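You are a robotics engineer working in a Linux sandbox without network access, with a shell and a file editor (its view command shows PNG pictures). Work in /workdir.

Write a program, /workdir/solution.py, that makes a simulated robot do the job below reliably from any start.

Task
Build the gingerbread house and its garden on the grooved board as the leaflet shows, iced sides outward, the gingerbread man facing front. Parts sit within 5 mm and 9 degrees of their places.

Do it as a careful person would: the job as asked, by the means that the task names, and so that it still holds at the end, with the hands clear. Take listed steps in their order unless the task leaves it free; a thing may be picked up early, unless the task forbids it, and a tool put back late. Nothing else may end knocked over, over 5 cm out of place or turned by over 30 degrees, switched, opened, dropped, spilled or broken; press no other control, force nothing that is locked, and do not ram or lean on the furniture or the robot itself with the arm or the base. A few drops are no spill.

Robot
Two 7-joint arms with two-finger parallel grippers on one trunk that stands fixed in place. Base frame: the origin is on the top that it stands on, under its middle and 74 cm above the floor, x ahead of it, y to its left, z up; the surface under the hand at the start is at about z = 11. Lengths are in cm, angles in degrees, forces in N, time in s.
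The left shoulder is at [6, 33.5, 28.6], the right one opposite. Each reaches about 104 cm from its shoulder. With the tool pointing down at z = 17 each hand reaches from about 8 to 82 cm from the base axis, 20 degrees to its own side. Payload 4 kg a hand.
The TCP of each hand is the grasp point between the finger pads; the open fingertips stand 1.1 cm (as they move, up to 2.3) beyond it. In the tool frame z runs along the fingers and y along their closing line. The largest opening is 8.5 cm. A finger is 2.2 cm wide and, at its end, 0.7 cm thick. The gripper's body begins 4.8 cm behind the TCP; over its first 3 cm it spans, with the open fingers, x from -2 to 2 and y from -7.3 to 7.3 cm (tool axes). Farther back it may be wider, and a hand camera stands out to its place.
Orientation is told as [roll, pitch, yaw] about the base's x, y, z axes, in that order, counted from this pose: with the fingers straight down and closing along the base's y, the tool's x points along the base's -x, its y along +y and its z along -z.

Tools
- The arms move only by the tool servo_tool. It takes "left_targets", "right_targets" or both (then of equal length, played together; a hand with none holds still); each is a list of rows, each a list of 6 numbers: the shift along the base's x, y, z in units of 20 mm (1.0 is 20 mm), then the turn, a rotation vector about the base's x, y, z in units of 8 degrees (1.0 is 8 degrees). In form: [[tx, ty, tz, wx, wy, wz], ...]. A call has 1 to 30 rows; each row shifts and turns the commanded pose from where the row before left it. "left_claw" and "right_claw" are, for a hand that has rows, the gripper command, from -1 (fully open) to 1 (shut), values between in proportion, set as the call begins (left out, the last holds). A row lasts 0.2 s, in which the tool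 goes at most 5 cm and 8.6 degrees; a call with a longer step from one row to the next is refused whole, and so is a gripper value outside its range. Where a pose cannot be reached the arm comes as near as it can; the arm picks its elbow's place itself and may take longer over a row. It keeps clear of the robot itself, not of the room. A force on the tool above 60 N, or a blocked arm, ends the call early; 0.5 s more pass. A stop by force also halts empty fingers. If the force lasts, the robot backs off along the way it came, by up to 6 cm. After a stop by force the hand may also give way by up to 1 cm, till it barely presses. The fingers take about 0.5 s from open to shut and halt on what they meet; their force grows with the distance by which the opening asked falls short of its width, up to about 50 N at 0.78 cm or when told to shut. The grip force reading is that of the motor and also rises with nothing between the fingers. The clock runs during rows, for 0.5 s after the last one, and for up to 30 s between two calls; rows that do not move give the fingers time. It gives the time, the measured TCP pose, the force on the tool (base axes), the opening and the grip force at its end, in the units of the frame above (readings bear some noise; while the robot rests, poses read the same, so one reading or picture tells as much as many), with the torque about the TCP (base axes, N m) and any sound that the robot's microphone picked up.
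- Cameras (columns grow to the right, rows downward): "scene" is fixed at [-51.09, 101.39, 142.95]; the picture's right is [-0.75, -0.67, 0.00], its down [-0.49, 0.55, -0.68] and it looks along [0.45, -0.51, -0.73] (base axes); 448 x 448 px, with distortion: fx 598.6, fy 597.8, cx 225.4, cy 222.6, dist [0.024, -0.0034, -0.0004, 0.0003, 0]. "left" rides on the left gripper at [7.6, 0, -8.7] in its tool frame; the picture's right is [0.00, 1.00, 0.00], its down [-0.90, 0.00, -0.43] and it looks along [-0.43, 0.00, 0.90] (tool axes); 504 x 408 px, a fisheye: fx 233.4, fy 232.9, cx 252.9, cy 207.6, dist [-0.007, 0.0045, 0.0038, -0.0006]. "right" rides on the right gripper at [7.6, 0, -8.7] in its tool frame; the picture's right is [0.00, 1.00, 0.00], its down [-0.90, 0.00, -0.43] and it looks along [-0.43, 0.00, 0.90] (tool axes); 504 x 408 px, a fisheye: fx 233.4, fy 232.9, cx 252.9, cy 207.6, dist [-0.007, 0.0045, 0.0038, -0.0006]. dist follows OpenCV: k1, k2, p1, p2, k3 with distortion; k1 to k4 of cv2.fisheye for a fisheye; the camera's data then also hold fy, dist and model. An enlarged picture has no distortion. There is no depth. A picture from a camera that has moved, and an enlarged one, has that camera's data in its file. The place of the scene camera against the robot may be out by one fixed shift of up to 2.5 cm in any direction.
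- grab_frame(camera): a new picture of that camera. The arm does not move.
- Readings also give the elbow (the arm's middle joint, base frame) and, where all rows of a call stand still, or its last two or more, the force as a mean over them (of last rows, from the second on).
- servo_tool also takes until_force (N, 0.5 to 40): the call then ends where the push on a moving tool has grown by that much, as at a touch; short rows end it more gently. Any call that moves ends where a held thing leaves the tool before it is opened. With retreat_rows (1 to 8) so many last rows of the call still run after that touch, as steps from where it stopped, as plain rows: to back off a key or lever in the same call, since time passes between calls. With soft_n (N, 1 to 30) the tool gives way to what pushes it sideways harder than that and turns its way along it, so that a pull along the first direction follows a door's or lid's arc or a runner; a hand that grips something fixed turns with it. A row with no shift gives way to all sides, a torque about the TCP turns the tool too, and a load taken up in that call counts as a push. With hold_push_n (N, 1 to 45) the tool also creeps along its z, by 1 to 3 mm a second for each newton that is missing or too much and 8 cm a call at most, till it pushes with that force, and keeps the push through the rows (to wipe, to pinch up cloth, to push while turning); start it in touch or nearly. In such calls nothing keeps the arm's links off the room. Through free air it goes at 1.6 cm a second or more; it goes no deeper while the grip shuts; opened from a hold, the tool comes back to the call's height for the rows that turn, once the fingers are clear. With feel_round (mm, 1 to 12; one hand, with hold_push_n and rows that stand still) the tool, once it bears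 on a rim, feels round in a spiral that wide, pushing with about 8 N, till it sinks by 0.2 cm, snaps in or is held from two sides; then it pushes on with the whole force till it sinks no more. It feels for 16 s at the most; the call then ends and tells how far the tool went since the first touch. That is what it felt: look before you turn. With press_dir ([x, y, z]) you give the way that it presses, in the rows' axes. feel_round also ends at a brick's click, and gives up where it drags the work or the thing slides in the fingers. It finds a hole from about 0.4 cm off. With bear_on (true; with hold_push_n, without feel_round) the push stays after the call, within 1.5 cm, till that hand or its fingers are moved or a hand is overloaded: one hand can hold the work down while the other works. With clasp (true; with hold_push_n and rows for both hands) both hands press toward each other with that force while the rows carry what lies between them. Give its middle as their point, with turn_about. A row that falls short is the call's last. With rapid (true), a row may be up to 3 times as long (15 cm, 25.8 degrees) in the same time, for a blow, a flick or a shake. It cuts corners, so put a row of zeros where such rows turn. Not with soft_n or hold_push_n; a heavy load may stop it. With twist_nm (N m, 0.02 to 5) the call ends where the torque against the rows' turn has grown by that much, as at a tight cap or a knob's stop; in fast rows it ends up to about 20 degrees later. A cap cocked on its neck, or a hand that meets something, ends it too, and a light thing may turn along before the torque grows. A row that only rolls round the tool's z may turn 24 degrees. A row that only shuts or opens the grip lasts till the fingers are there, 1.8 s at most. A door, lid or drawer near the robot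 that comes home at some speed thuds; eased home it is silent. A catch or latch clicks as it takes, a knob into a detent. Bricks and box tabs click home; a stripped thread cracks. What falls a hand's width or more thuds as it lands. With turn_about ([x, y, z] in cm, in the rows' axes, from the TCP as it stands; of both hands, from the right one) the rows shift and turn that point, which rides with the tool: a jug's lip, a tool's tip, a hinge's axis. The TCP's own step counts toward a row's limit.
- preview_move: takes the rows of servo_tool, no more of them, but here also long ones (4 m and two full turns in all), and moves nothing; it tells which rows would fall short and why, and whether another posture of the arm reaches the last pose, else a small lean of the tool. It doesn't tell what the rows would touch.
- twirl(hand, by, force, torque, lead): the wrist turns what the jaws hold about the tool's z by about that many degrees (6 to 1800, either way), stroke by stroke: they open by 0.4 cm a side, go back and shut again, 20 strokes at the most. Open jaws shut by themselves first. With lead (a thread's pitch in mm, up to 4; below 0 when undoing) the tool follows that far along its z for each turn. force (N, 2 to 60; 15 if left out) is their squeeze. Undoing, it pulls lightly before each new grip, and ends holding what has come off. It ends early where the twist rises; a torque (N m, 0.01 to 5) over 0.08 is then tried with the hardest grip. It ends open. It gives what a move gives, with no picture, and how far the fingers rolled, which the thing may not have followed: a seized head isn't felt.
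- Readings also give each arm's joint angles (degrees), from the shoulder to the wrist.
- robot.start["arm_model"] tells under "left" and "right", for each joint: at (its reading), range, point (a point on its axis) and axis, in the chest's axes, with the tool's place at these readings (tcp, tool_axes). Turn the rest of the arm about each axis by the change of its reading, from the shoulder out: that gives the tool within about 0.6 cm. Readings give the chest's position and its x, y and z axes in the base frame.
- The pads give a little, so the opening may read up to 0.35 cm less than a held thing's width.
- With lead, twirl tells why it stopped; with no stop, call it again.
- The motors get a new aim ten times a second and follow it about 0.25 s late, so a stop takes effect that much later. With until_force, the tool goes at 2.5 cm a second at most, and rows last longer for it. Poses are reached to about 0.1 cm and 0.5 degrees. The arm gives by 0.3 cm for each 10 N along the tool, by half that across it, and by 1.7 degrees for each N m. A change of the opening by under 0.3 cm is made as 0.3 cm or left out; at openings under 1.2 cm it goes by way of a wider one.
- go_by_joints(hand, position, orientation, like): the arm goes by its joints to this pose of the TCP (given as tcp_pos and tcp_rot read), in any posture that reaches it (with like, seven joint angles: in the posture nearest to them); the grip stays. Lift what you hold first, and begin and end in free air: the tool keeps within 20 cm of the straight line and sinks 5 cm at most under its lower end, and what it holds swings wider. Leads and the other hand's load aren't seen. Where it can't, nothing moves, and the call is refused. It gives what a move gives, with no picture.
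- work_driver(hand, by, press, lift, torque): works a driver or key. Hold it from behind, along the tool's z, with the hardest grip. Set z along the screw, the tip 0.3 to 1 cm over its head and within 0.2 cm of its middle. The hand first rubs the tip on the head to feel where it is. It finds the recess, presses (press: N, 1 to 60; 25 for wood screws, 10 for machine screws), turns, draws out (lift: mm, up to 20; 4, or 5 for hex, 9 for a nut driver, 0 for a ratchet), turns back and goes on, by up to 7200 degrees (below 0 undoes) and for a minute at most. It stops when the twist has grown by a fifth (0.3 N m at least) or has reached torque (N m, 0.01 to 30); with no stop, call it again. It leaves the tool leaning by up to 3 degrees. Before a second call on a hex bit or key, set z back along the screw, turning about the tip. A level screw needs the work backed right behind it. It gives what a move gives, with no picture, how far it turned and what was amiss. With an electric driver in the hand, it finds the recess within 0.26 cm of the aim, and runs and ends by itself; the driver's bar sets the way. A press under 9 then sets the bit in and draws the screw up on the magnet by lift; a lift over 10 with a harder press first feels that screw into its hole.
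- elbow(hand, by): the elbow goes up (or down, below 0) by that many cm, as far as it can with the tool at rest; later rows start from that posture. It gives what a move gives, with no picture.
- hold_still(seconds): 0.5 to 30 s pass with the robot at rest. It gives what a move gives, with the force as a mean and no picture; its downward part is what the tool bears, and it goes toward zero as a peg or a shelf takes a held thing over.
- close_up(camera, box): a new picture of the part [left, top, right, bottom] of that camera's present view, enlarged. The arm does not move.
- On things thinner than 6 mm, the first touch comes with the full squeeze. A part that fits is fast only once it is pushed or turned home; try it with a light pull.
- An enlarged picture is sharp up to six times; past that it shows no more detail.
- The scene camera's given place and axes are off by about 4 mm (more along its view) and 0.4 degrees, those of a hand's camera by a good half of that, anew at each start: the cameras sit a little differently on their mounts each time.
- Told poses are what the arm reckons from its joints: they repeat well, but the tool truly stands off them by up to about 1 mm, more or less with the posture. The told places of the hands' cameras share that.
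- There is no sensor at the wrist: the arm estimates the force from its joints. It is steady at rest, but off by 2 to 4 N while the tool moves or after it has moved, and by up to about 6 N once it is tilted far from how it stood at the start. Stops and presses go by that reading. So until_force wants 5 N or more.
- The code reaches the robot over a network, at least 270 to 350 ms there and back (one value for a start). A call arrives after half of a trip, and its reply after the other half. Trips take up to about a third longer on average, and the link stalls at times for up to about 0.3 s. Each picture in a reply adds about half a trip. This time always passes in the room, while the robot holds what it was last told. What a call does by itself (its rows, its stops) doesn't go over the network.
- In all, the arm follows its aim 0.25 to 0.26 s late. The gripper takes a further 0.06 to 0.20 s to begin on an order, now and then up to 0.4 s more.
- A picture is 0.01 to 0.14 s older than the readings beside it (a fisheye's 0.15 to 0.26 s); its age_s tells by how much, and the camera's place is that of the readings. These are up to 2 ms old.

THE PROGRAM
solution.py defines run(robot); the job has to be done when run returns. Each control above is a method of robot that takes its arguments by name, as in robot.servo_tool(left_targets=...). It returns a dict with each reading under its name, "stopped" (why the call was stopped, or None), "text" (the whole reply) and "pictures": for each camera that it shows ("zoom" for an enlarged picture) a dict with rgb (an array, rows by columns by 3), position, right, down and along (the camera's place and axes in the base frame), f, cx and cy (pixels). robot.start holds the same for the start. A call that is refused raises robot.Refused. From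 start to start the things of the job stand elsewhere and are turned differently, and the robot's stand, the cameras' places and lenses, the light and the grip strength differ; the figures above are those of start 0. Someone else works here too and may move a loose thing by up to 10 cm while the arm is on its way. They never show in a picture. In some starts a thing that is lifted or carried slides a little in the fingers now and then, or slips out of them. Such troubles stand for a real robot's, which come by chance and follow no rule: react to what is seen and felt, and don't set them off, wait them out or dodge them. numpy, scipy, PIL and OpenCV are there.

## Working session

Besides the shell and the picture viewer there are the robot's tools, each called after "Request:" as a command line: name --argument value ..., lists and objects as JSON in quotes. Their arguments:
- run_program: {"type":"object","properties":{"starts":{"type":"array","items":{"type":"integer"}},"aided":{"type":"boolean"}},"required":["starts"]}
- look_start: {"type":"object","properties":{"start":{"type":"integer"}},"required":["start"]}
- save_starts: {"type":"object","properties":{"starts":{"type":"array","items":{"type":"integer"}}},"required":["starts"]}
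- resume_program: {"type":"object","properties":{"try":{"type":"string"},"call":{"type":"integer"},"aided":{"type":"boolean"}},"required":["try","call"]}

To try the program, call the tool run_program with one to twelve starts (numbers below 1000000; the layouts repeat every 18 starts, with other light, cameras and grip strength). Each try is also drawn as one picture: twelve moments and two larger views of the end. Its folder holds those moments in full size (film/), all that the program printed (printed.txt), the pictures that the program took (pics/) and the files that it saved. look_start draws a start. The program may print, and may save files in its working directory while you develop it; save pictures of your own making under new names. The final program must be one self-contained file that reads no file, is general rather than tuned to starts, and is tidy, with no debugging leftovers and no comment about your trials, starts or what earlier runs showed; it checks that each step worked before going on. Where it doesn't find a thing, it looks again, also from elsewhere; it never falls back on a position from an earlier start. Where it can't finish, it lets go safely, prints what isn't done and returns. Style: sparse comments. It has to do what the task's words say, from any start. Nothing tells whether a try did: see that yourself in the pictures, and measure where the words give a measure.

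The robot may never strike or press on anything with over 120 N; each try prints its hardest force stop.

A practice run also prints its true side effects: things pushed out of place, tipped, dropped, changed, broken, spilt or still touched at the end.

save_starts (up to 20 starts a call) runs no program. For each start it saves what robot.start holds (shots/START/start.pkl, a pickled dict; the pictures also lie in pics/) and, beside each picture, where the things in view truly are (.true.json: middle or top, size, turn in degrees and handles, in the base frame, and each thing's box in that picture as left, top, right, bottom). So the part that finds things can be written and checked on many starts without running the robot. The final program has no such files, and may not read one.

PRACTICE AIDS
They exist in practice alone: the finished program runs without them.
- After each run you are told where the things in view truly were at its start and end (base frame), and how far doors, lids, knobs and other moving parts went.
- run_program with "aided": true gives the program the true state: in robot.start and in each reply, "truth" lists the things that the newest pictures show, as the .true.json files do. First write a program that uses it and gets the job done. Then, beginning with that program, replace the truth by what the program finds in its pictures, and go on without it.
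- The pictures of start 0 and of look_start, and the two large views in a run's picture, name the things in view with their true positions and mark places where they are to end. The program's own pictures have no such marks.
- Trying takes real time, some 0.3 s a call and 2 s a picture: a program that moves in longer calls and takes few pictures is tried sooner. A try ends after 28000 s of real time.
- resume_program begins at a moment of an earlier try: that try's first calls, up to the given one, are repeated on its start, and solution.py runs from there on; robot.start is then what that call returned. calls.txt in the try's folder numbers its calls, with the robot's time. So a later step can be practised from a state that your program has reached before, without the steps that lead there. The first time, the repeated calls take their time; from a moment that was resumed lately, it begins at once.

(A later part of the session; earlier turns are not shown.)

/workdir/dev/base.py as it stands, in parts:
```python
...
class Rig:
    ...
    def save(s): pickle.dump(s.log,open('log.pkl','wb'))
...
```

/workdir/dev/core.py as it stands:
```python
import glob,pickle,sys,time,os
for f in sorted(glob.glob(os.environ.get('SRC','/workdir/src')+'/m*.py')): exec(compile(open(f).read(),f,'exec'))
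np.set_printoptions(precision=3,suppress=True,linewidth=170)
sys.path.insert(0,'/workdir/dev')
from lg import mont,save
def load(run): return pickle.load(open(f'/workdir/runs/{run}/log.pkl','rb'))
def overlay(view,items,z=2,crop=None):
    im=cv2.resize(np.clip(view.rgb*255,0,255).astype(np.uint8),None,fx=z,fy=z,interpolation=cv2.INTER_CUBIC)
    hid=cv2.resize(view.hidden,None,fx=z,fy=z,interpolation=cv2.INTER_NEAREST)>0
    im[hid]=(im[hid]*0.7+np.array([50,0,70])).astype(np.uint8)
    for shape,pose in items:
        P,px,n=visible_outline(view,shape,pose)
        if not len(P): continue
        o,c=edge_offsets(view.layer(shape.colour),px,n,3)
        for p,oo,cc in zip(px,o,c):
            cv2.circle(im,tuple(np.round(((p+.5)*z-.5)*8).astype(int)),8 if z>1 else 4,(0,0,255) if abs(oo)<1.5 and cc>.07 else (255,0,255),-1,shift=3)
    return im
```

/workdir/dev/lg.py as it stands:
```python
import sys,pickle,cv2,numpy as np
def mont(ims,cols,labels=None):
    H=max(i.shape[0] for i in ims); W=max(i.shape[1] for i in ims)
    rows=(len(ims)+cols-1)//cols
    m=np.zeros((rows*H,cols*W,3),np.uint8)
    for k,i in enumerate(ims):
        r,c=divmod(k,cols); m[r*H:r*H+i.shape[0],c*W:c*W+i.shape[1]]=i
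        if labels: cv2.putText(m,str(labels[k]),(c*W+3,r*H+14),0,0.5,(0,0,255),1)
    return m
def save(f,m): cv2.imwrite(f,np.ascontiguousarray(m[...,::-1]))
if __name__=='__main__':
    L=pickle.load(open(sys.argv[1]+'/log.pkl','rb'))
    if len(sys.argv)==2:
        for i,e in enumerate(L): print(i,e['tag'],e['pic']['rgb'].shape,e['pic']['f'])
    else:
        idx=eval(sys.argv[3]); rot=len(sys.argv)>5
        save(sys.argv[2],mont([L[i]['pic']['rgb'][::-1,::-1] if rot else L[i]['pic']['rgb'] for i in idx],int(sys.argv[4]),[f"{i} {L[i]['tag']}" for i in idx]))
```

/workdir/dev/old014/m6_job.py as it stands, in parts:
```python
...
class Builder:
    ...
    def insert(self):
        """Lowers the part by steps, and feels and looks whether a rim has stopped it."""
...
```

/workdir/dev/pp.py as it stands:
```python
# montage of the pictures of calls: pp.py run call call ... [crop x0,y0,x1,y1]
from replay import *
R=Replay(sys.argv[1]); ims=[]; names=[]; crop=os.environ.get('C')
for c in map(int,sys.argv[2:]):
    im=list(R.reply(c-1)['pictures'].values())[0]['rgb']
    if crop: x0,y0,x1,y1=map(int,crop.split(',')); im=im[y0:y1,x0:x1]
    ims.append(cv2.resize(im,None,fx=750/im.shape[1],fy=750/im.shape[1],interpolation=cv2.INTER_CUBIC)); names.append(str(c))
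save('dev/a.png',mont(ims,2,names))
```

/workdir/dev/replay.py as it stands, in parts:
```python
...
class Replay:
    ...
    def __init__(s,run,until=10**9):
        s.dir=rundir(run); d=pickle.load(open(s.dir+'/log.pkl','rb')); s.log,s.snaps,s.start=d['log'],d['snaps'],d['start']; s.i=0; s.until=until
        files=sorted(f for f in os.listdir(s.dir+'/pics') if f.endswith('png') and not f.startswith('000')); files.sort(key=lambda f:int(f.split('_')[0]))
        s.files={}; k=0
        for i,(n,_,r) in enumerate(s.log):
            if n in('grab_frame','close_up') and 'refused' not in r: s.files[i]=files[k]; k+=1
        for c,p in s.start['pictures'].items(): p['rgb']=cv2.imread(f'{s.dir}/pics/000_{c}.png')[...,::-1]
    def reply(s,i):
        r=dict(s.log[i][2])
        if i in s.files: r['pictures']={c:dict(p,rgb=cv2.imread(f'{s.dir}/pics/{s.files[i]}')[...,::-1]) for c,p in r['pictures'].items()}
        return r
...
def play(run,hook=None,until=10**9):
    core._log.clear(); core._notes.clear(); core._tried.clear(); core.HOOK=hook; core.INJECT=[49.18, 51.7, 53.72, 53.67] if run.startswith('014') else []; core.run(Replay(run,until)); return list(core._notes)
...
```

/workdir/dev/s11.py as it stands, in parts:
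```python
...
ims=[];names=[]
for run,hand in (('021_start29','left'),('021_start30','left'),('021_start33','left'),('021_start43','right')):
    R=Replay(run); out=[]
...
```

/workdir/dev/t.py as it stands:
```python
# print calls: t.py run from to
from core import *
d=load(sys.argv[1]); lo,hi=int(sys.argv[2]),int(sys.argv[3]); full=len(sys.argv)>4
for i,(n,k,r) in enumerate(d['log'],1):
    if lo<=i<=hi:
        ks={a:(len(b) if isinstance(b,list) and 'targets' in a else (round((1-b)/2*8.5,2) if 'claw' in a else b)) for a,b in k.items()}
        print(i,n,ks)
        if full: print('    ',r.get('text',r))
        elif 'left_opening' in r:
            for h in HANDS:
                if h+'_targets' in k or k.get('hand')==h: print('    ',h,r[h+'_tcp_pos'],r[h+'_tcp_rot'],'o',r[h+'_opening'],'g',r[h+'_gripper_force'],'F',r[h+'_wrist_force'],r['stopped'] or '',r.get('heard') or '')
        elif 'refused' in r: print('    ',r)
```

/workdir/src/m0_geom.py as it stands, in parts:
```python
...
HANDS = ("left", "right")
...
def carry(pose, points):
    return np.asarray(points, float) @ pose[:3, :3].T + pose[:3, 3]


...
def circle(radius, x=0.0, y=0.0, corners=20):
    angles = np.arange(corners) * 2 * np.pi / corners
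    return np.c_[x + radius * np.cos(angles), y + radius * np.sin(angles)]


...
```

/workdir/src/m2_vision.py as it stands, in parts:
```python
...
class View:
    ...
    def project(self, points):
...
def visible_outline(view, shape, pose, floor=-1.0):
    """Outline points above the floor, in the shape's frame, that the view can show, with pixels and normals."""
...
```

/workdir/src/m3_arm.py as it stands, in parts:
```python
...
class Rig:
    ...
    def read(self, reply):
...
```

Request:
run_program --starts '[40,42,43]' --aided true

```text
start 40: the program ran to its end; ended at 343 s after 228 calls; force stops 0; side effects: none; picture: runs/023_start40/film.png
truly, at the start (base frame, cm): grooved board middle [33.6, 13.5, 0.9], turned -90.0 degrees; doorway gable middle [43.5, 38.5, 6.7], turned -90.0 degrees; plain gable middle [43.5, -16.5, 6.7], turned -90.0 degrees; biscuit door middle [38.5, 31.7, 3.1], turned -90.0 degrees; gingerbread man middle [38.5, -10.3, 3.9], turned -90.0 degrees; window wall middle [38.5, 41.7, 4.1], turned -90.0 degrees; lower tree half middle [33.5, 33.9, 4.3], turned -90.0 degrees; upper tree half middle [33.5, 43.1, 4.4], turned -90.0 degrees; biscuit fence middle [28.5, 42.5, 2.5], turned -90.0 degrees; candy post middle [15.6, 46.3, 3.2], turned -4.0 degrees; window wall middle [38.5, -19.7, 4.1], turned -90.0 degrees; lower tree half middle [33.5, -11.9, 4.3], turned -90.0 degrees; upper tree half middle [33.5, -21.1, 4.4], turned -90.0 degrees; biscuit fence middle [28.5, -20.5, 2.5], turned -90.0 degrees; candy post middle [31.3, -6.1, 3.2], turned -27.0 degrees; roof panel middle [36.0, 61.4, 1.3], turned -15.0 degrees
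truly, at the end (base frame, cm): grooved board middle [33.6, 13.5, 0.9], turned -90.0 degrees; doorway gable middle [43.5, 38.5, 6.7], turned -90.0 degrees; plain gable middle [43.5, -16.5, 6.7], turned -90.0 degrees; biscuit door middle [38.5, 31.7, 3.1], turned -90.0 degrees; gingerbread man middle [38.5, -10.3, 3.9], turned -90.0 degrees; window wall middle [38.5, 41.7, 4.1], turned -90.0 degrees; lower tree half middle [33.5, 33.9, 4.3], turned -90.0 degrees; upper tree half middle [33.5, 43.1, 4.4], turned -90.0 degrees; biscuit fence middle [28.5, 42.5, 2.5], turned -90.0 degrees; candy post middle [15.6, 46.3, 3.2], turned -4.0 degrees; window wall middle [38.5, -19.7, 4.1], turned -90.0 degrees; lower tree half middle [33.5, -11.9, 4.3], turned -90.0 degrees; upper tree half middle [33.5, -21.1, 4.4], turned -90.0 degrees; biscuit fence middle [28.5, -20.5, 2.5], turned -90.0 degrees; candy post middle [31.3, -6.1, 3.2], turned -27.0 degrees; roof panel middle [36.0, 61.4, 1.3], turned -15.0 degrees
2.0 0.570:0.61/0.61 0.585:0.61/0.61 0.600:0.61/0.61 0.615:0.61/0.61 0.630:0.61/0.61 0.645:0.61/0.61 0.660:0.61/0.61 0.675:0.61/0.61 0.690:0.61/0.61 0.705:0.81/0.81
3.42 1.960:2.00/2.00 1.975:2.00/2.00 1.990:2.00/2.00 2.005:2.00/2.00 2.020:2.00/2.00 2.035:2.00/2.00 2.050:2.09/2.09 2.065:2.09/2.09 2.080:2.09/2.09 2.095:2.09/2.09
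4.1 2.615:2.55/2.64 2.630:2.64/2.64 2.645:2.64/2.64 2.660:2.64/2.64 2.675:2.64/2.64 2.690:2.67/2.73 2.705:2.73/2.64 2.720:2.67/2.73 2.735:2.75/2.81 2.750:2.73/2.75
5.3 3.840:3.83/3.83 3.855:3.83/3.89 3.870:3.83/3.83 3.885:3.92/3.83 3.900:3.89/3.92 3.915:3.89/3.97 3.930:3.92/3.92 3.945:3.97/3.97 3.960:3.97/3.92 3.975:4.03/4.03
3.3 1.870:1.88/1.88 1.885:1.88/1.88 1.900:1.88/1.88 1.915:1.88/1.88 1.930:1.88/1.88 1.945:2.00/2.00 1.960:2.00/2.00 1.975:2.00/2.00 1.990:2.00/2.00 2.005:2.00/2.00
8.5 7.060:7.13/7.13 7.075:7.13/7.13 7.090:7.13/7.13 7.105:7.13/7.13 7.120:7.13/7.13 7.135:7.19/7.19 7.150:7.19/7.19 7.165:7.25/7.19 7.180:7.19/7.25 7.195:7.19/7.19
wides 1.94>0.635:0.61/0.61 1.97>0.635:0.61/0.61 2.00>0.635:0.61/0.61 2.04>0.635:0.61/0.61 2.08>0.635:0.61/0.61 2.11>0.635:0.61/0.61 2.15>0.635:0.61/0.61 2.18>0.635:0.61/0.61
wides 3.98>2.680:2.67/2.67 4.02>2.680:2.67/2.67 4.05>2.680:2.67/2.67 4.09>2.680:2.64/2.64 4.12>2.680:2.64/2.67 4.16>2.680:2.64/2.64 4.19>2.680:2.64/2.64 4.23>2.680:2.64/2.64

start 42: the program ran to its end; ended at 354 s after 228 calls; force stops 0; side effects: none; picture: runs/023_start42/film.png
truly, at the start (base frame, cm): grooved board middle [25.0, -0.6, 0.9], turned -90.0 degrees; doorway gable middle [33.5, 28.5, 6.7], turned -90.0 degrees; plain gable middle [33.5, -26.5, 6.7], turned -90.0 degrees; biscuit door middle [28.5, 21.7, 3.1], turned -90.0 degrees; gingerbread man middle [28.5, -20.3, 3.9], turned -90.0 degrees; window wall middle [28.5, 31.7, 4.1], turned -90.0 degrees; lower tree half middle [23.5, 23.9, 4.3], turned -90.0 degrees; upper tree half middle [23.5, 33.1, 4.4], turned -90.0 degrees; biscuit fence middle [18.5, 32.5, 2.5], turned -90.0 degrees; candy post middle [37.3, 24.1, 3.2], turned 34.0 degrees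; window wall middle [28.5, -29.7, 4.1], turned -90.0 degrees; lower tree half middle [23.5, -21.9, 4.3], turned -90.0 degrees; upper tree half middle [23.5, -31.1, 4.4], turned -90.0 degrees; biscuit fence middle [18.5, -30.5, 2.5], turned -90.0 degrees; candy post middle [55.6, -36.1, 3.2], turned 45.0 degrees; roof panel middle [11.2, 47.3, 1.3], turned -120.0 degrees
truly, at the end (base frame, cm): grooved board middle [25.0, -0.6, 0.9], turned -90.0 degrees; doorway gable middle [33.5, 28.5, 6.7], turned -90.0 degrees; plain gable middle [33.5, -26.5, 6.7], turned -90.0 degrees; biscuit door middle [28.5, 21.7, 3.1], turned -90.0 degrees; gingerbread man middle [28.5, -20.3, 3.9], turned -90.0 degrees; window wall middle [28.5, 31.7, 4.1], turned -90.0 degrees; lower tree half middle [23.5, 23.9, 4.3], turned -90.0 degrees; upper tree half middle [23.5, 33.1, 4.4], turned -90.0 degrees; biscuit fence middle [18.5, 32.5, 2.5], turned -90.0 degrees; candy post middle [37.3, 24.1, 3.2], turned 34.0 degrees; window wall middle [28.5, -29.7, 4.1], turned -90.0 degrees; lower tree half middle [23.5, -21.9, 4.3], turned -90.0 degrees; upper tree half middle [23.5, -31.1, 4.4], turned -90.0 degrees; biscuit fence middle [18.5, -30.5, 2.5], turned -90.0 degrees; candy post middle [55.6, -36.1, 3.2], turned 45.0 degrees; roof panel middle [11.2, 47.3, 1.3], turned -120.0 degrees
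2.0 0.570:0.59/0.59 0.585:0.59/0.59 0.600:0.59/0.59 0.615:0.59/0.59 0.630:0.59/0.59 0.645:0.59/0.59 0.660:0.59/0.59 0.675:0.59/0.59 0.690:0.59/0.59 0.705:0.80/0.80
3.42 1.960:2.01/2.01 1.975:2.01/2.01 1.990:2.01/2.01 2.005:2.01/2.01 2.020:2.01/2.01 2.035:2.01/2.01 2.050:2.07/2.07 2.065:2.07/2.07 2.080:2.07/2.07 2.095:2.07/2.07
4.1 2.615:2.64/2.64 2.630:2.64/2.64 2.645:2.64/2.64 2.660:2.64/2.64 2.675:2.64/2.64 2.690:2.64/2.72 2.705:2.72/2.72 2.720:2.75/2.75 2.735:2.75/2.72 2.750:2.75/2.75
5.3 3.840:3.88/3.88 3.855:3.84/3.84 3.870:3.84/3.88 3.885:3.93/3.93 3.900:3.96/3.96 3.915:3.93/3.96 3.930:3.93/3.93 3.945:3.96/3.96 3.960:3.96/3.96 3.975:3.96/3.96
3.3 1.870:1.89/1.89 1.885:1.89/1.89 1.900:1.89/1.89 1.915:1.89/1.89 1.930:1.89/1.89 1.945:2.01/2.01 1.960:2.01/2.01 1.975:2.01/2.01 1.990:2.01/2.01 2.005:2.01/2.01
8.5 7.060:7.07/7.12 7.075:7.12/7.07 7.090:7.12/7.07 7.105:7.12/7.07 7.120:7.12/7.12 7.135:7.12/7.12 7.150:7.12/7.21 7.165:7.21/7.21 7.180:7.21/7.21 7.195:7.21/7.24
wides 1.94>0.635:0.59/0.59 1.97>0.635:0.59/0.59 2.00>0.635:0.59/0.59 2.04>0.635:0.59/0.59 2.08>0.635:0.59/0.59 2.11>0.635:0.59/0.59 2.15>0.635:0.59/0.59 2.18>0.635:0.59/0.59
wides 3.98>2.680:2.69/2.69 4.02>2.680:2.69/2.69 4.05>2.680:2.69/2.69 4.09>2.680:2.64/2.64 4.12>2.680:2.64/2.64 4.16>2.680:2.69/2.69 4.19>2.680:2.64/2.64 4.23>2.680:2.64/2.69

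start 43: the program ran to its end; ended at 383 s after 228 calls; force stops 0; side effects: house leaflet is still touched; picture: runs/023_start43/film.png
truly, at the start (base frame, cm): grooved board middle [21.3, -6.1, 0.9], turned -89.0 degrees; doorway gable middle [28.5, 23.5, 6.7], turned -90.0 degrees; plain gable middle [28.5, -31.5, 6.7], turned -90.0 degrees; biscuit door middle [23.5, 16.7, 3.1], turned -90.0 degrees; gingerbread man middle [23.5, -25.3, 3.9], turned -90.0 degrees; window wall middle [23.5, 26.7, 4.1], turned -90.0 degrees; lower tree half middle [18.5, 18.9, 4.3], turned -90.0 degrees; upper tree half middle [18.5, 28.1, 4.4], turned -90.0 degrees; biscuit fence middle [13.5, 27.5, 2.5], turned -90.0 degrees; window wall middle [23.5, -34.7, 4.1], turned -90.0 degrees; lower tree half middle [18.5, -26.9, 4.3], turned -90.0 degrees; upper tree half middle [18.5, -36.1, 4.4], turned -90.0 degrees; biscuit fence middle [13.5, -35.5, 2.5], turned -90.0 degrees; candy post middle [34.3, -25.0, 3.2], turned 109.0 degrees; roof panel middle [32.8, 43.2, 1.3], turned 102.0 degrees; roof panel middle [42.4, -47.8, 1.3], turned -85.0 degrees
truly, at the end (base frame, cm): grooved board middle [21.3, -6.1, 0.9], turned -89.0 degrees; doorway gable middle [28.5, 23.5, 6.7], turned -90.0 degrees; plain gable middle [28.5, -31.5, 6.7], turned -90.0 degrees; biscuit door middle [23.5, 16.7, 3.1], turned -90.0 degrees; gingerbread man middle [23.5, -25.3, 3.9], turned -90.0 degrees; window wall middle [23.5, 26.7, 4.1], turned -90.0 degrees; lower tree half middle [18.5, 18.9, 4.3], turned -90.0 degrees; upper tree half middle [18.5, 28.1, 4.4], turned -90.0 degrees; biscuit fence middle [13.5, 27.5, 2.5], turned -90.0 degrees; window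 wall middle [23.5, -34.7, 4.1], turned -90.0 degrees; lower tree half middle [18.5, -26.9, 4.3], turned -90.0 degrees; upper tree half middle [18.5, -36.1, 4.4], turned -90.0 degrees; biscuit fence middle [13.5, -35.5, 2.5], turned -90.0 degrees; candy post middle [34.3, -25.0, 3.2], turned 109.0 degrees; roof panel middle [32.8, 43.2, 1.3], turned 102.0 degrees; roof panel middle [42.4, -47.8, 1.3], turned -85.0 degrees
2.0 0.570:0.53/0.60 0.585:0.60/0.60 0.600:0.64/0.60 0.615:0.64/0.60 0.630:0.44/0.60 0.645:0.60/0.60 0.660:0.60/0.60 0.675:0.53/0.60 0.690:0.69/0.60 0.705:0.71/0.81
3.42 1.960:1.96/2.00 1.975:1.68/2.00 1.990:2.00/2.00 2.005:1.96/2.00 2.020:1.89/2.00 2.035:2.00/2.00 2.050:2.07/2.07 2.065:2.05/2.07 2.080:2.07/2.07 2.095:2.07/2.07
4.1 2.615:2.60/2.60 2.630:2.60/2.65 2.645:2.71/2.65 2.660:2.71/2.65 2.675:2.71/2.65 2.690:2.69/2.71 2.705:2.69/2.65 2.720:2.69/2.76 2.735:2.71/2.76 2.750:2.81/2.76
5.3 3.840:3.89/3.89 3.855:3.89/3.84 3.870:3.89/3.89 3.885:3.91/3.89 3.900:3.96/3.89 3.915:3.91/3.96 3.930:3.91/3.96 3.945:4.00/3.96 3.960:3.96/4.00 3.975:4.00/4.00
3.3 1.870:1.89/1.89 1.885:1.79/1.89 1.900:2.00/1.89 1.915:1.96/1.89 1.930:1.96/1.89 1.945:2.00/2.00 1.960:2.00/2.00 1.975:1.91/2.00 1.990:1.89/2.00 2.005:1.89/2.00
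8.5 7.060:7.13/7.13 7.075:7.13/7.08 7.090:7.13/7.08 7.105:7.13/7.08 7.120:7.13/7.08 7.135:7.13/7.20 7.150:7.13/7.20 7.165:7.25/7.20 7.180:7.25/7.25 7.195:7.20/7.20
wides 1.94>0.635:0.32/0.60 1.97>0.635:0.60/0.60 2.00>0.635:0.64/0.60 2.04>0.635:0.44/0.60 2.08>0.635:0.69/0.60 2.11>0.635:0.53/0.60 2.15>0.635:0.48/0.60 2.18>0.635:0.55/0.60
wides 3.98>2.680:2.69/2.69 4.02>2.680:2.71/2.69 4.05>2.680:2.69/2.69 4.09>2.680:2.69/2.65 4.12>2.680:2.69/2.69 4.16>2.680:2.69/2.65 4.19>2.680:2.69/2.65 4.23>2.680:2.69/2.65
```

```bash
cd /workdir; for s in 40 43 2 44; do echo == $s; grep -A4 "== door" runs/022_start$s/notes.txt | cut -c1-140; n=$(grep "== door" runs/022_start$s/notes.txt | cut -d' ' -f1); python3 dev/t.py 022_start$s $((n+4)) $((n+26)) | grep -A1 -E "claw': 0\.[5-9]" | grep -v '^--' | cut -c1-150; done
```

```text
== 40
201 344s plan == door left g(0.9 -0.0 5.5) z(-0.50 0.00 -0.87) at (38 31) to (-18.1 5.0) j(-12 -4 22 116 -26 90 -49)
203 351s again (-0.00 -0.04 0.00)(0.0 0.0 -0.3) T biscuit d(-0.27 0.06 0.05) y0 t0
205 354s sighted 9/22
205 354s near (0.00 -0.06 -0.00)(0.0 0.0 -0.0) T biscuit d(-0.28 0.12 0.05) y0 t0
221 380s plan == roof left g(-0.0 -0.0 3.3) z(0.00 0.00 -1.00) at (36 61) to (-47.9 2.6) j(24 33 -11 118 38 55 27)
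207 servo_tool {'left_targets': 2, 'left_claw': 0.65}
     left [38.38, 30.52, 5.86] [-0.3, -30.0, 89.7] o 0.72 g 4.8 F [2.9, -2.2, -0.8]  
213 servo_tool {'left_targets': 2, 'left_claw': 0.62}
     left [38.38, 30.54, 5.86] [-0.2, -29.6, 89.7] o 0.72 g 4.6 F [2.2, -2.9, -0.3]  
219 servo_tool {'left_targets': 2, 'left_claw': 0.59}
     left [38.38, 30.52, 5.88] [0.2, -29.9, 90.0] o 0.84 g 48.1 F [0.1, -1.4, 0.5]  crash
== 43
180 314s plan == door left g(0.9 -0.0 5.5) z(-0.50 0.00 -0.87) at (23 17) to (-22.6 2.7) j(-6 -4 -20 116 -36 79 -67)
182 320s again (-0.20 -0.13 0.00)(0.0 0.0 -0.0) T biscuit d(0.04 0.15 0.05) y-0 t0
184 322s sighted 11/22
184 322s near (0.00 -0.11 0.00)(0.0 0.0 -0.0) T biscuit d(0.04 0.26 0.05) y-0 t0
206 359s plan == roof right g(-0.0 -0.0 3.3) z(0.00 0.00 -1.00) at (42 -48) to (42.1 20.0) j(-13 -5 -1 117 -27 91 -46)
186 servo_tool {'left_targets': 2, 'left_claw': 0.65}
     left [23.33, 15.84, 5.84] [-0.4, -30.1, 90.5] o 0.71 g 4.3 F [2.8, -1.6, 0.3]  
192 servo_tool {'left_targets': 2, 'left_claw': 0.62}
     left [23.35, 15.9, 5.86] [0.1, -30.0, 90.3] o 0.71 g 4.4 F [0.6, -0.5, 0.6]  
198 servo_tool {'left_targets': 2, 'left_claw': 0.59}
     left [23.32, 15.84, 5.83] [-0.1, -30.1, 90.0] o 0.71 g 4.5 F [0.5, -1.2, 2.9]  
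204 servo_tool {'left_targets': 2, 'left_claw': 0.55}
     left [23.25, 15.91, 5.8] [-0.2, -30.1, 90.1] o 0.81 g 42.4 F [-0.7, -0.8, 1.3]  crash
== 2
232 386s plan == door left g(0.9 -0.0 5.5) z(-0.50 0.00 -0.87) at (34 32) to (-23.0 4.1) j(-11 -6 12 118 -28 88 -52)
234 393s again (-0.18 -0.03 -0.00)(0.0 0.0 -0.0) T biscuit d(0.14 0.00 0.05) y0 t0
236 396s sighted 9/22
236 396s near (0.00 -0.08 0.00)(0.0 0.0 -0.0) T biscuit d(0.14 0.09 0.05) y0 t0
258 431s plan == roof left g(-0.0 -0.4 3.4) z(0.00 0.21 -0.98) at (18 59) to (-50.8 -10.8) j(25 31 -14 126 40 52 19)
238 servo_tool {'left_targets': 2, 'left_claw': 0.65}
     left [33.39, 31.0, 5.88] [-0.1, -29.8, 90.1] o 0.72 g 3.9 F [1.7, -0.6, 0.4]  
244 servo_tool {'left_targets': 2, 'left_claw': 0.62}
     left [33.38, 31.0, 5.84] [0.0, -30.1, 90.1] o 0.72 g 3.9 F [1.9, -1.8, -0.1]  
250 servo_tool {'left_targets': 2, 'left_claw': 0.59}
     left [33.39, 30.99, 5.82] [-0.1, -30.0, 90.2] o 0.72 g 4.5 F [1.5, -2.3, 2.2]  
256 servo_tool {'left_targets': 2, 'left_claw': 0.55}
     left [33.4, 30.95, 5.85] [0.0, -30.1, 89.7] o 0.72 g 46.7 F [0.3, -0.6, 1.5]  crash
== 44
230 375s plan == door left g(0.9 -0.0 5.5) z(-0.50 0.00 -0.87) at (38 32) to (-22.8 5.0) j(-4 -7 20 118 -29 85 -57)
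232 382s again (-0.11 -0.03 0.00)(0.0 0.0 0.1) T biscuit d(0.03 0.09 0.05) y-0 t0
234 384s sighted 10/22
234 384s near (0.00 -0.10 0.00)(0.0 0.0 -0.0) T biscuit d(0.02 0.19 0.05) y-0 t0
256 417s plan == roof left g(-0.0 -0.4 3.4) z(0.00 0.21 -0.98) at (27 61) to (-52.0 -6.0) j(27 33 -6 118 36 53 29)
236 servo_tool {'left_targets': 2, 'left_claw': 0.65}
     left [38.42, 30.81, 5.83] [0.0, -30.0, 90.2] o 0.72 g 4.1 F [2.1, 0.6, -0.8]  
242 servo_tool {'left_targets': 2, 'left_claw': 0.62}
     left [38.39, 30.83, 5.82] [-0.2, -29.9, 90.3] o 0.72 g 4.6 F [2.7, 0.9, 0.3]  
248 servo_tool {'left_targets': 2, 'left_claw': 0.59}
     left [38.38, 30.83, 5.85] [-0.4, -29.9, 90.4] o 0.72 g 4.1 F [3.6, 0.5, 0.2]  
254 servo_tool {'left_targets': 2, 'left_claw': 0.55}
     left [38.32, 30.78, 5.8] [0.2, -29.9, 90.1] o 0.72 g 45.6 F [1.0, 0.8, 0.4]  crash
```

```bash
cd /workdir; cat > dev/s12.py <<'EOF'
# near fits drawn large: s12.py kind run...   (uses logged mounts; re-fits with current source)
from replay import *
import core
kind=sys.argv[1]; ims=[]; names=[]
for run in sys.argv[2:]:
    if run.startswith('022'): exec(open('/workdir/dev/exp_ladder.py').read(),core.__dict__)
    def hook(tag,*a):
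        if tag=='sighted' and a[0].kind==kind and a[0].home in HANDS:
            part,v,seen=a; z=8; px=v.project(carry(seen.pose,part.shape.corners)); c=(px.min(0)+px.max(0))/2; x0,y0=int(c[0]-25),int(c[1]-50)
            im=cv2.resize((v.rgb[y0:y0+100,x0:x0+50]*255).astype(np.uint8),None,fx=z,fy=z,interpolation=cv2.INTER_CUBIC)
            pts,pix,nor=visible_outline(v,part.shape,seen.pose,1.4)
            for q in pix: cv2.circle(im,tuple(np.round(((q+.5-(x0,y0))*z-.5)*8).astype(int)),16,(0,0,255),-1,shift=3)
            ims.append(im); names.append(f'{run[9:]} {seen.found}/{seen.expected}')
    play(run,hook)
save('dev/a.png',mont(ims,4,names))
EOF
python3 dev/s12.py door 022_start40 022_start43 022_start2 022_start44 >/dev/null
```

```text
(no output)
```

View /workdir/dev/a.png

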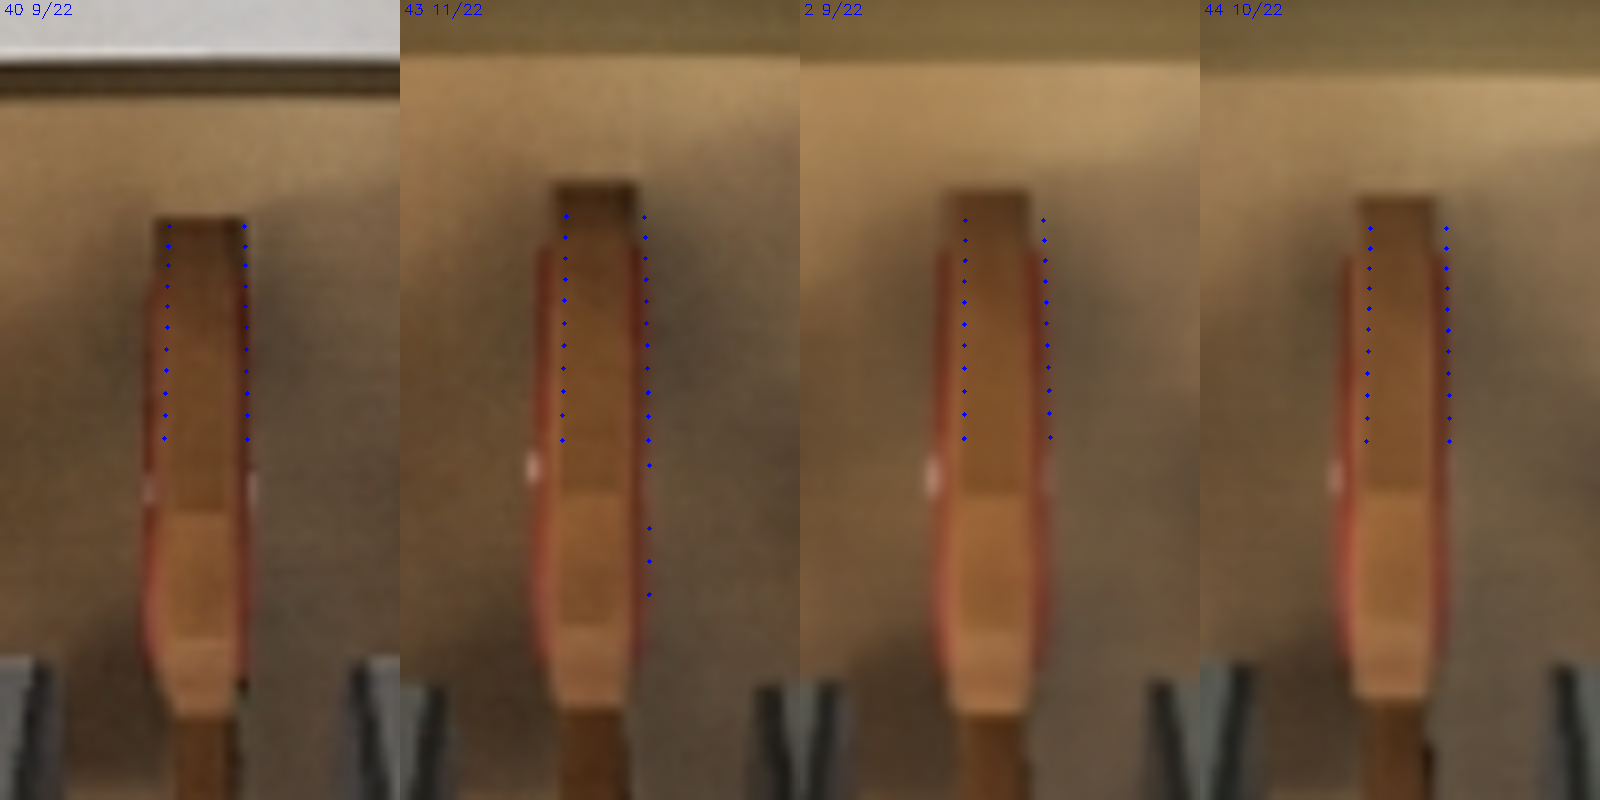

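```bash
cd /workdir; sed -i 's/x0,y0=int(c\[0\]-25),int(c\[1\]-50)/x0,y0=int(c[0]-16),int(c[1]-50)/; s/x0:x0+50/x0:x0+32/; s/z=8;/z=6;/; s/mont(ims,4,names)/mont(ims,8,names)/; s/play(run,hook)/play(run,hook)/' dev/s12.py; time SRC=/workdir/dev/old021 python3 dev/s12.py fence 021_start19 021_start28 021_start29 021_start30 021_start33 021_start35 021_start36 021_start44 >/dev/null
```

```text
real	8m52.577s
user	6m48.008s
sys	0m4.406s
```

View /workdir/dev/a.png

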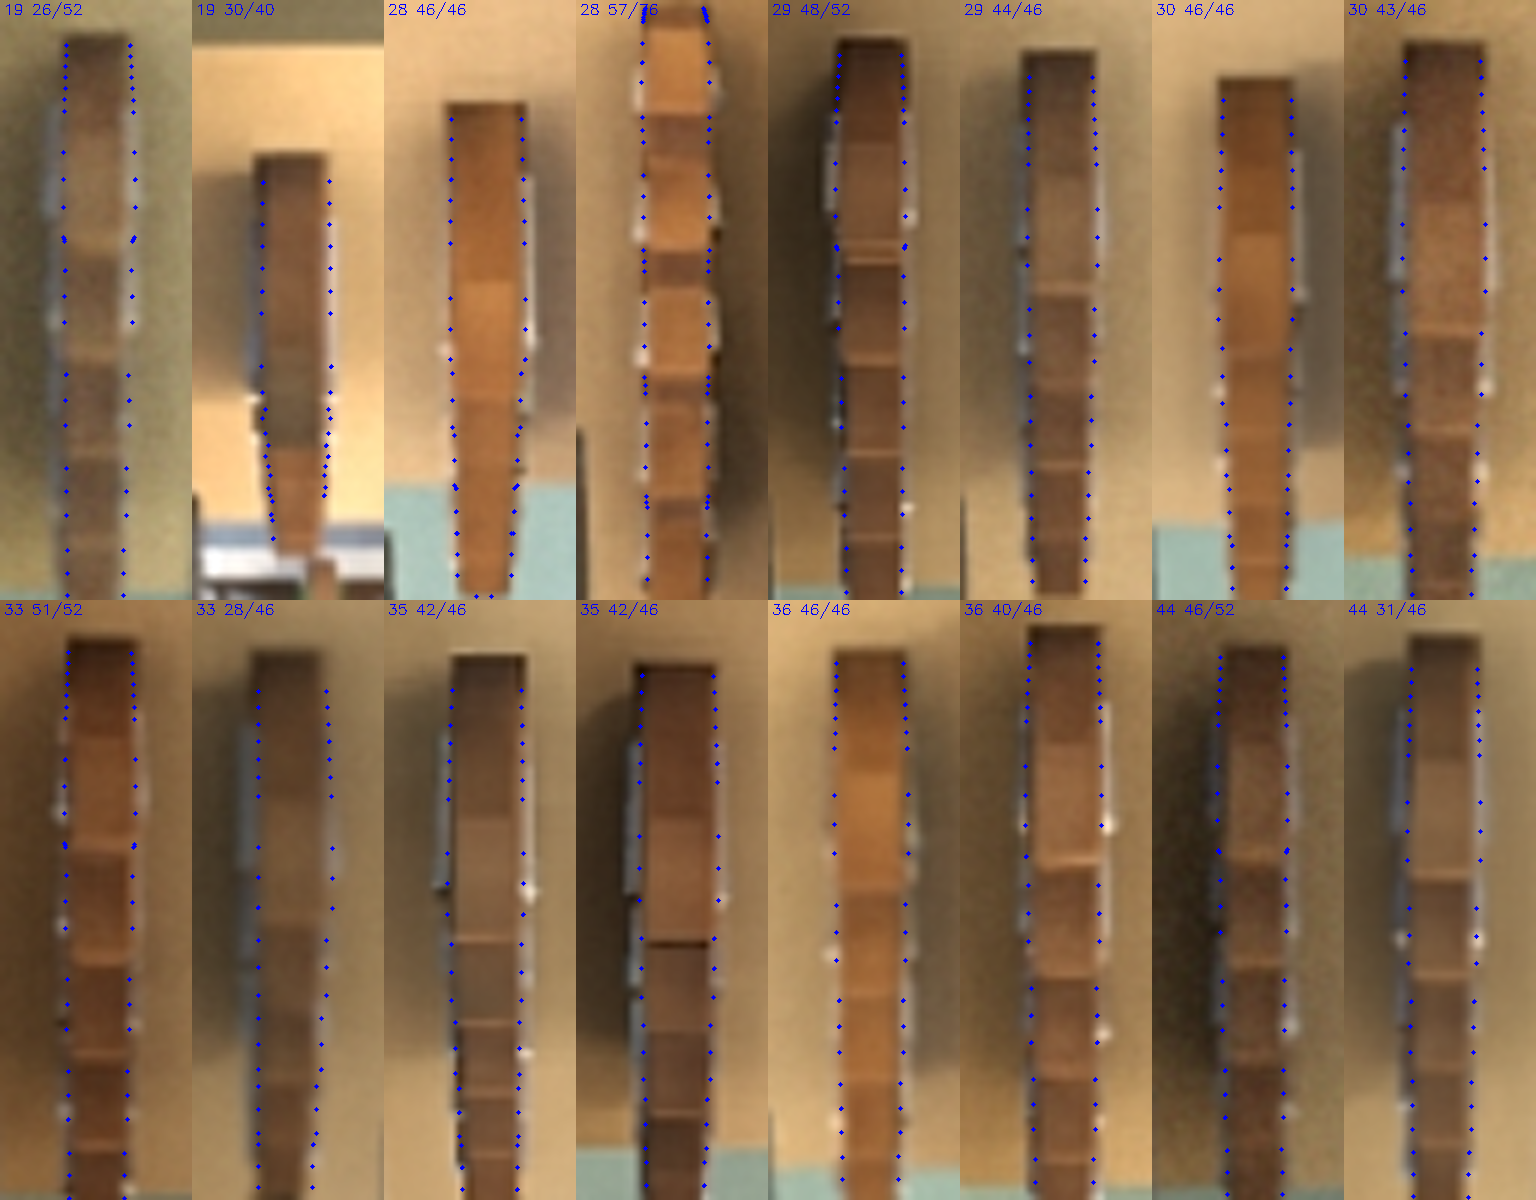

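```bash
cd /workdir; grep -A14 "== door " runs/021_start40/notes.txt | cut -c1-60 | head -20; python3 dev/t.py 021_start40 130 140 | grep -E "grab|close"
```

```text
124 209s plan == door left g(0.4 -0.0 5.6) z(-0.00 0.00 -1.0
126 215s again (-0.18 0.01 0.00)(0.0 0.0 0.1) T biscuit d(-0
128 217s sighted 21/46
128 217s near (0.05 0.01 -0.00)(-0.0 0.0 0.0) T biscuit d(-0
130 221s grip 0.67 4.8N F(2.2 -1.2 0.0) 
133 227s register left 407/407 (-0.03 -0.08 -0.05)(0.0 -0.0 
134 227s inspect 58/61 (-0.08 0.00 0.06)(-0.0 -0.3 -0.0) sd(
137 236s register left 332/332 (-0.10 -0.02 -0.02)(-0.1 0.0 
138 236s hover 37/39 (-0.13 -0.03 0.04)(-0.0 0.1 -0.0) sd(0.
139 239s steer (0.05 0.03 -0.07)(0.1 0.1 -0.2) F(0.1 -1.7 0.
140 241s steer (0.02 0.02 -0.07)(0.1 0.1 -0.2) F(0.5 0.2 0.1
140 241s felt (0.0, 0.0) 0.1
141 242s steer (0.00 -0.01 -0.01)(0.0 0.1 0.3) F(1.8 -0.7 -0
141 242s felt (0.0, 0.0) -0.4
142 243s steer (-0.00 0.01 0.02)(0.1 0.1 0.3) F(1.4 -1.1 0.1
133 grab_frame {'camera': 'left'}
134 close_up {'camera': 'right', 'box': [212, 183, 296, 267]}
137 grab_frame {'camera': 'left'}
138 close_up {'camera': 'right', 'box': [194, 103, 278, 187]}
```

```bash
cd /workdir; python3 dev/pp.py 021_start40 134 133
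```

```text
(no output)
```

View /workdir/dev/a.png

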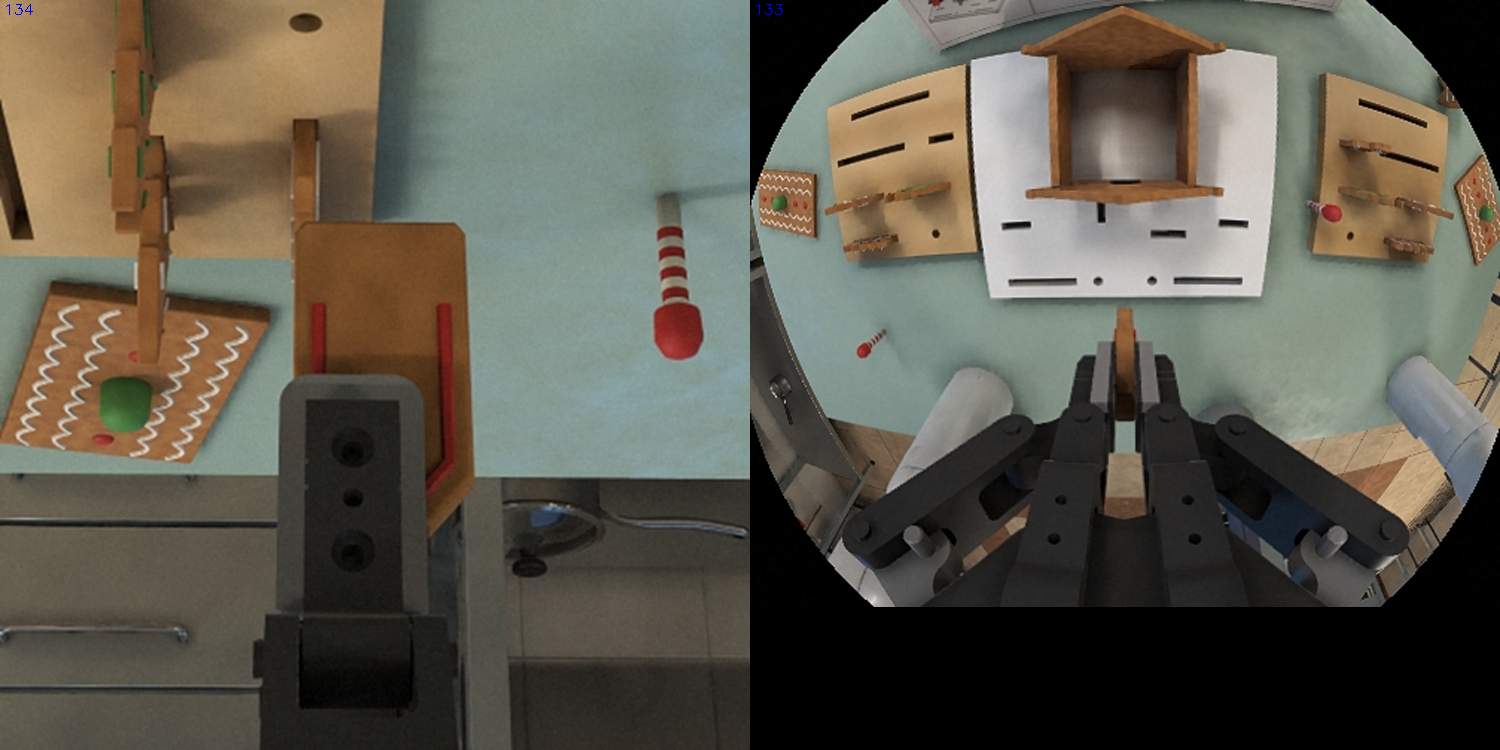

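```bash
cd /workdir; python3 dev/t.py 022_start43 10 40 | grep -A1 -E "claw': 2\.[5-9]" | grep -v '^--' | cut -c1-150; head -12 runs/022_start43/notes.txt | cut -c1-150; python3 dev/t.py 020_start25 150 260 | grep -A1 -E "claw': 2\.6" | cut -c1-150;  ls runs/021_start43/pics | sed -n 1,3p; python3 - <<'EOF'
import sys; sys.path.insert(0,'dev')
from replay import *
ims=[]
for run,c in (('021_start43',215),('022_start43',16)):
    R=Replay(run)
    while not R.log[c-1][0]=='grab_frame': c-=1
    im=list(R.reply(c-1)['pictures'].values())[0]['rgb'][120:300,160:345]; ims.append(cv2.resize(im,None,fx=4,fy=4,interpolation=cv2.INTER_CUBIC))
save('dev/a.png',mont(ims,2,['21','22']))
EOF
```

```text
18 servo_tool {'right_targets': 2, 'right_claw': 2.77}
     right [4.56, -42.65, 5.22] [0.0, -33.9, 64.6] o 2.81 g 1.8 F [0.9, -0.8, 0.0]  
24 servo_tool {'right_targets': 2, 'right_claw': 2.74}
     right [4.63, -42.69, 5.22] [0.0, -34.0, 64.6] o 2.81 g 1.2 F [1.3, 0.7, -1.0]  
30 servo_tool {'right_targets': 2, 'right_claw': 2.71}
     right [4.61, -42.64, 5.27] [0.0, -34.0, 64.7] o 2.81 g 1.1 F [1.0, -0.1, 0.1]  
36 servo_tool {'right_targets': 2, 'right_claw': 2.67}
     right [4.59, -42.69, 5.22] [-0.1, -34.0, 64.7] o 2.81 g 5.3 F [1.4, 1.2, 0.3]  
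12 33s plan == chimney right g(-1.1 0.0 5.2) z(0.56 0.00 -0.83) at (5 -42) to (35.3 -17.3) j(-25 -19 -4 124 -13 80 -66)
14 41s sighted 39/62
14 41s again (0.04 -0.10 -0.00)(0.0 0.0 0.0)
16 44s sighted 39/40
16 44s near (0.07 -0.02 0.00)(-0.0 0.0 0.0)
68 130s plan == man right g(0.0 0.4 7.8) z(-0.00 -0.26 -0.97) at (24 -25) to (18.9 1.7) j(-85 33 34 136 -20 53 22)
70 136s again (0.16 -0.22 -0.00)(0.0 0.0 -0.2) T gingerbre(0.16 0.18 0.00) y0 t0
72 138s sighted 13/29
72 138s near (0.12 0.01 0.00)(-0.0 0.0 -0.0) T gingerbre(0.04 0.17 -0.00) y0 t0
124 223s plan == post right g(0.3 0.2 6.5) z(-0.22 -0.13 -0.97) at (34 -25) to (19.1 12.5) j(4 17 -14 132 -1 46 -18)
126 226s again (-0.17 -0.18 0.00)(0.0 0.0 -0.0) T candy pos(-0.06 0.11 0.05) y109 t0
128 228s near (0.03 -0.01 0.00)(0.0 0.0 -0.0) T candy pos(-0.08 0.08 0.05) y109 t0
202 servo_tool {'right_targets': 2, 'right_claw': 2.67}
     right [4.32, -42.77, 5.28] [0.1, -34.2, 64.4] o 2.81 g 6.1 F [0.5, -1.6, 3.5]  
--
213 servo_tool {'right_targets': 2, 'right_claw': 2.67}
     right [45.95, -45.85, 5.11] [0.2, 0.1, 152.8] o 2.76 g 5.1 F [0.1, 0.1, 2.2]  
000_left.json
000_left.png
000_right.json
```

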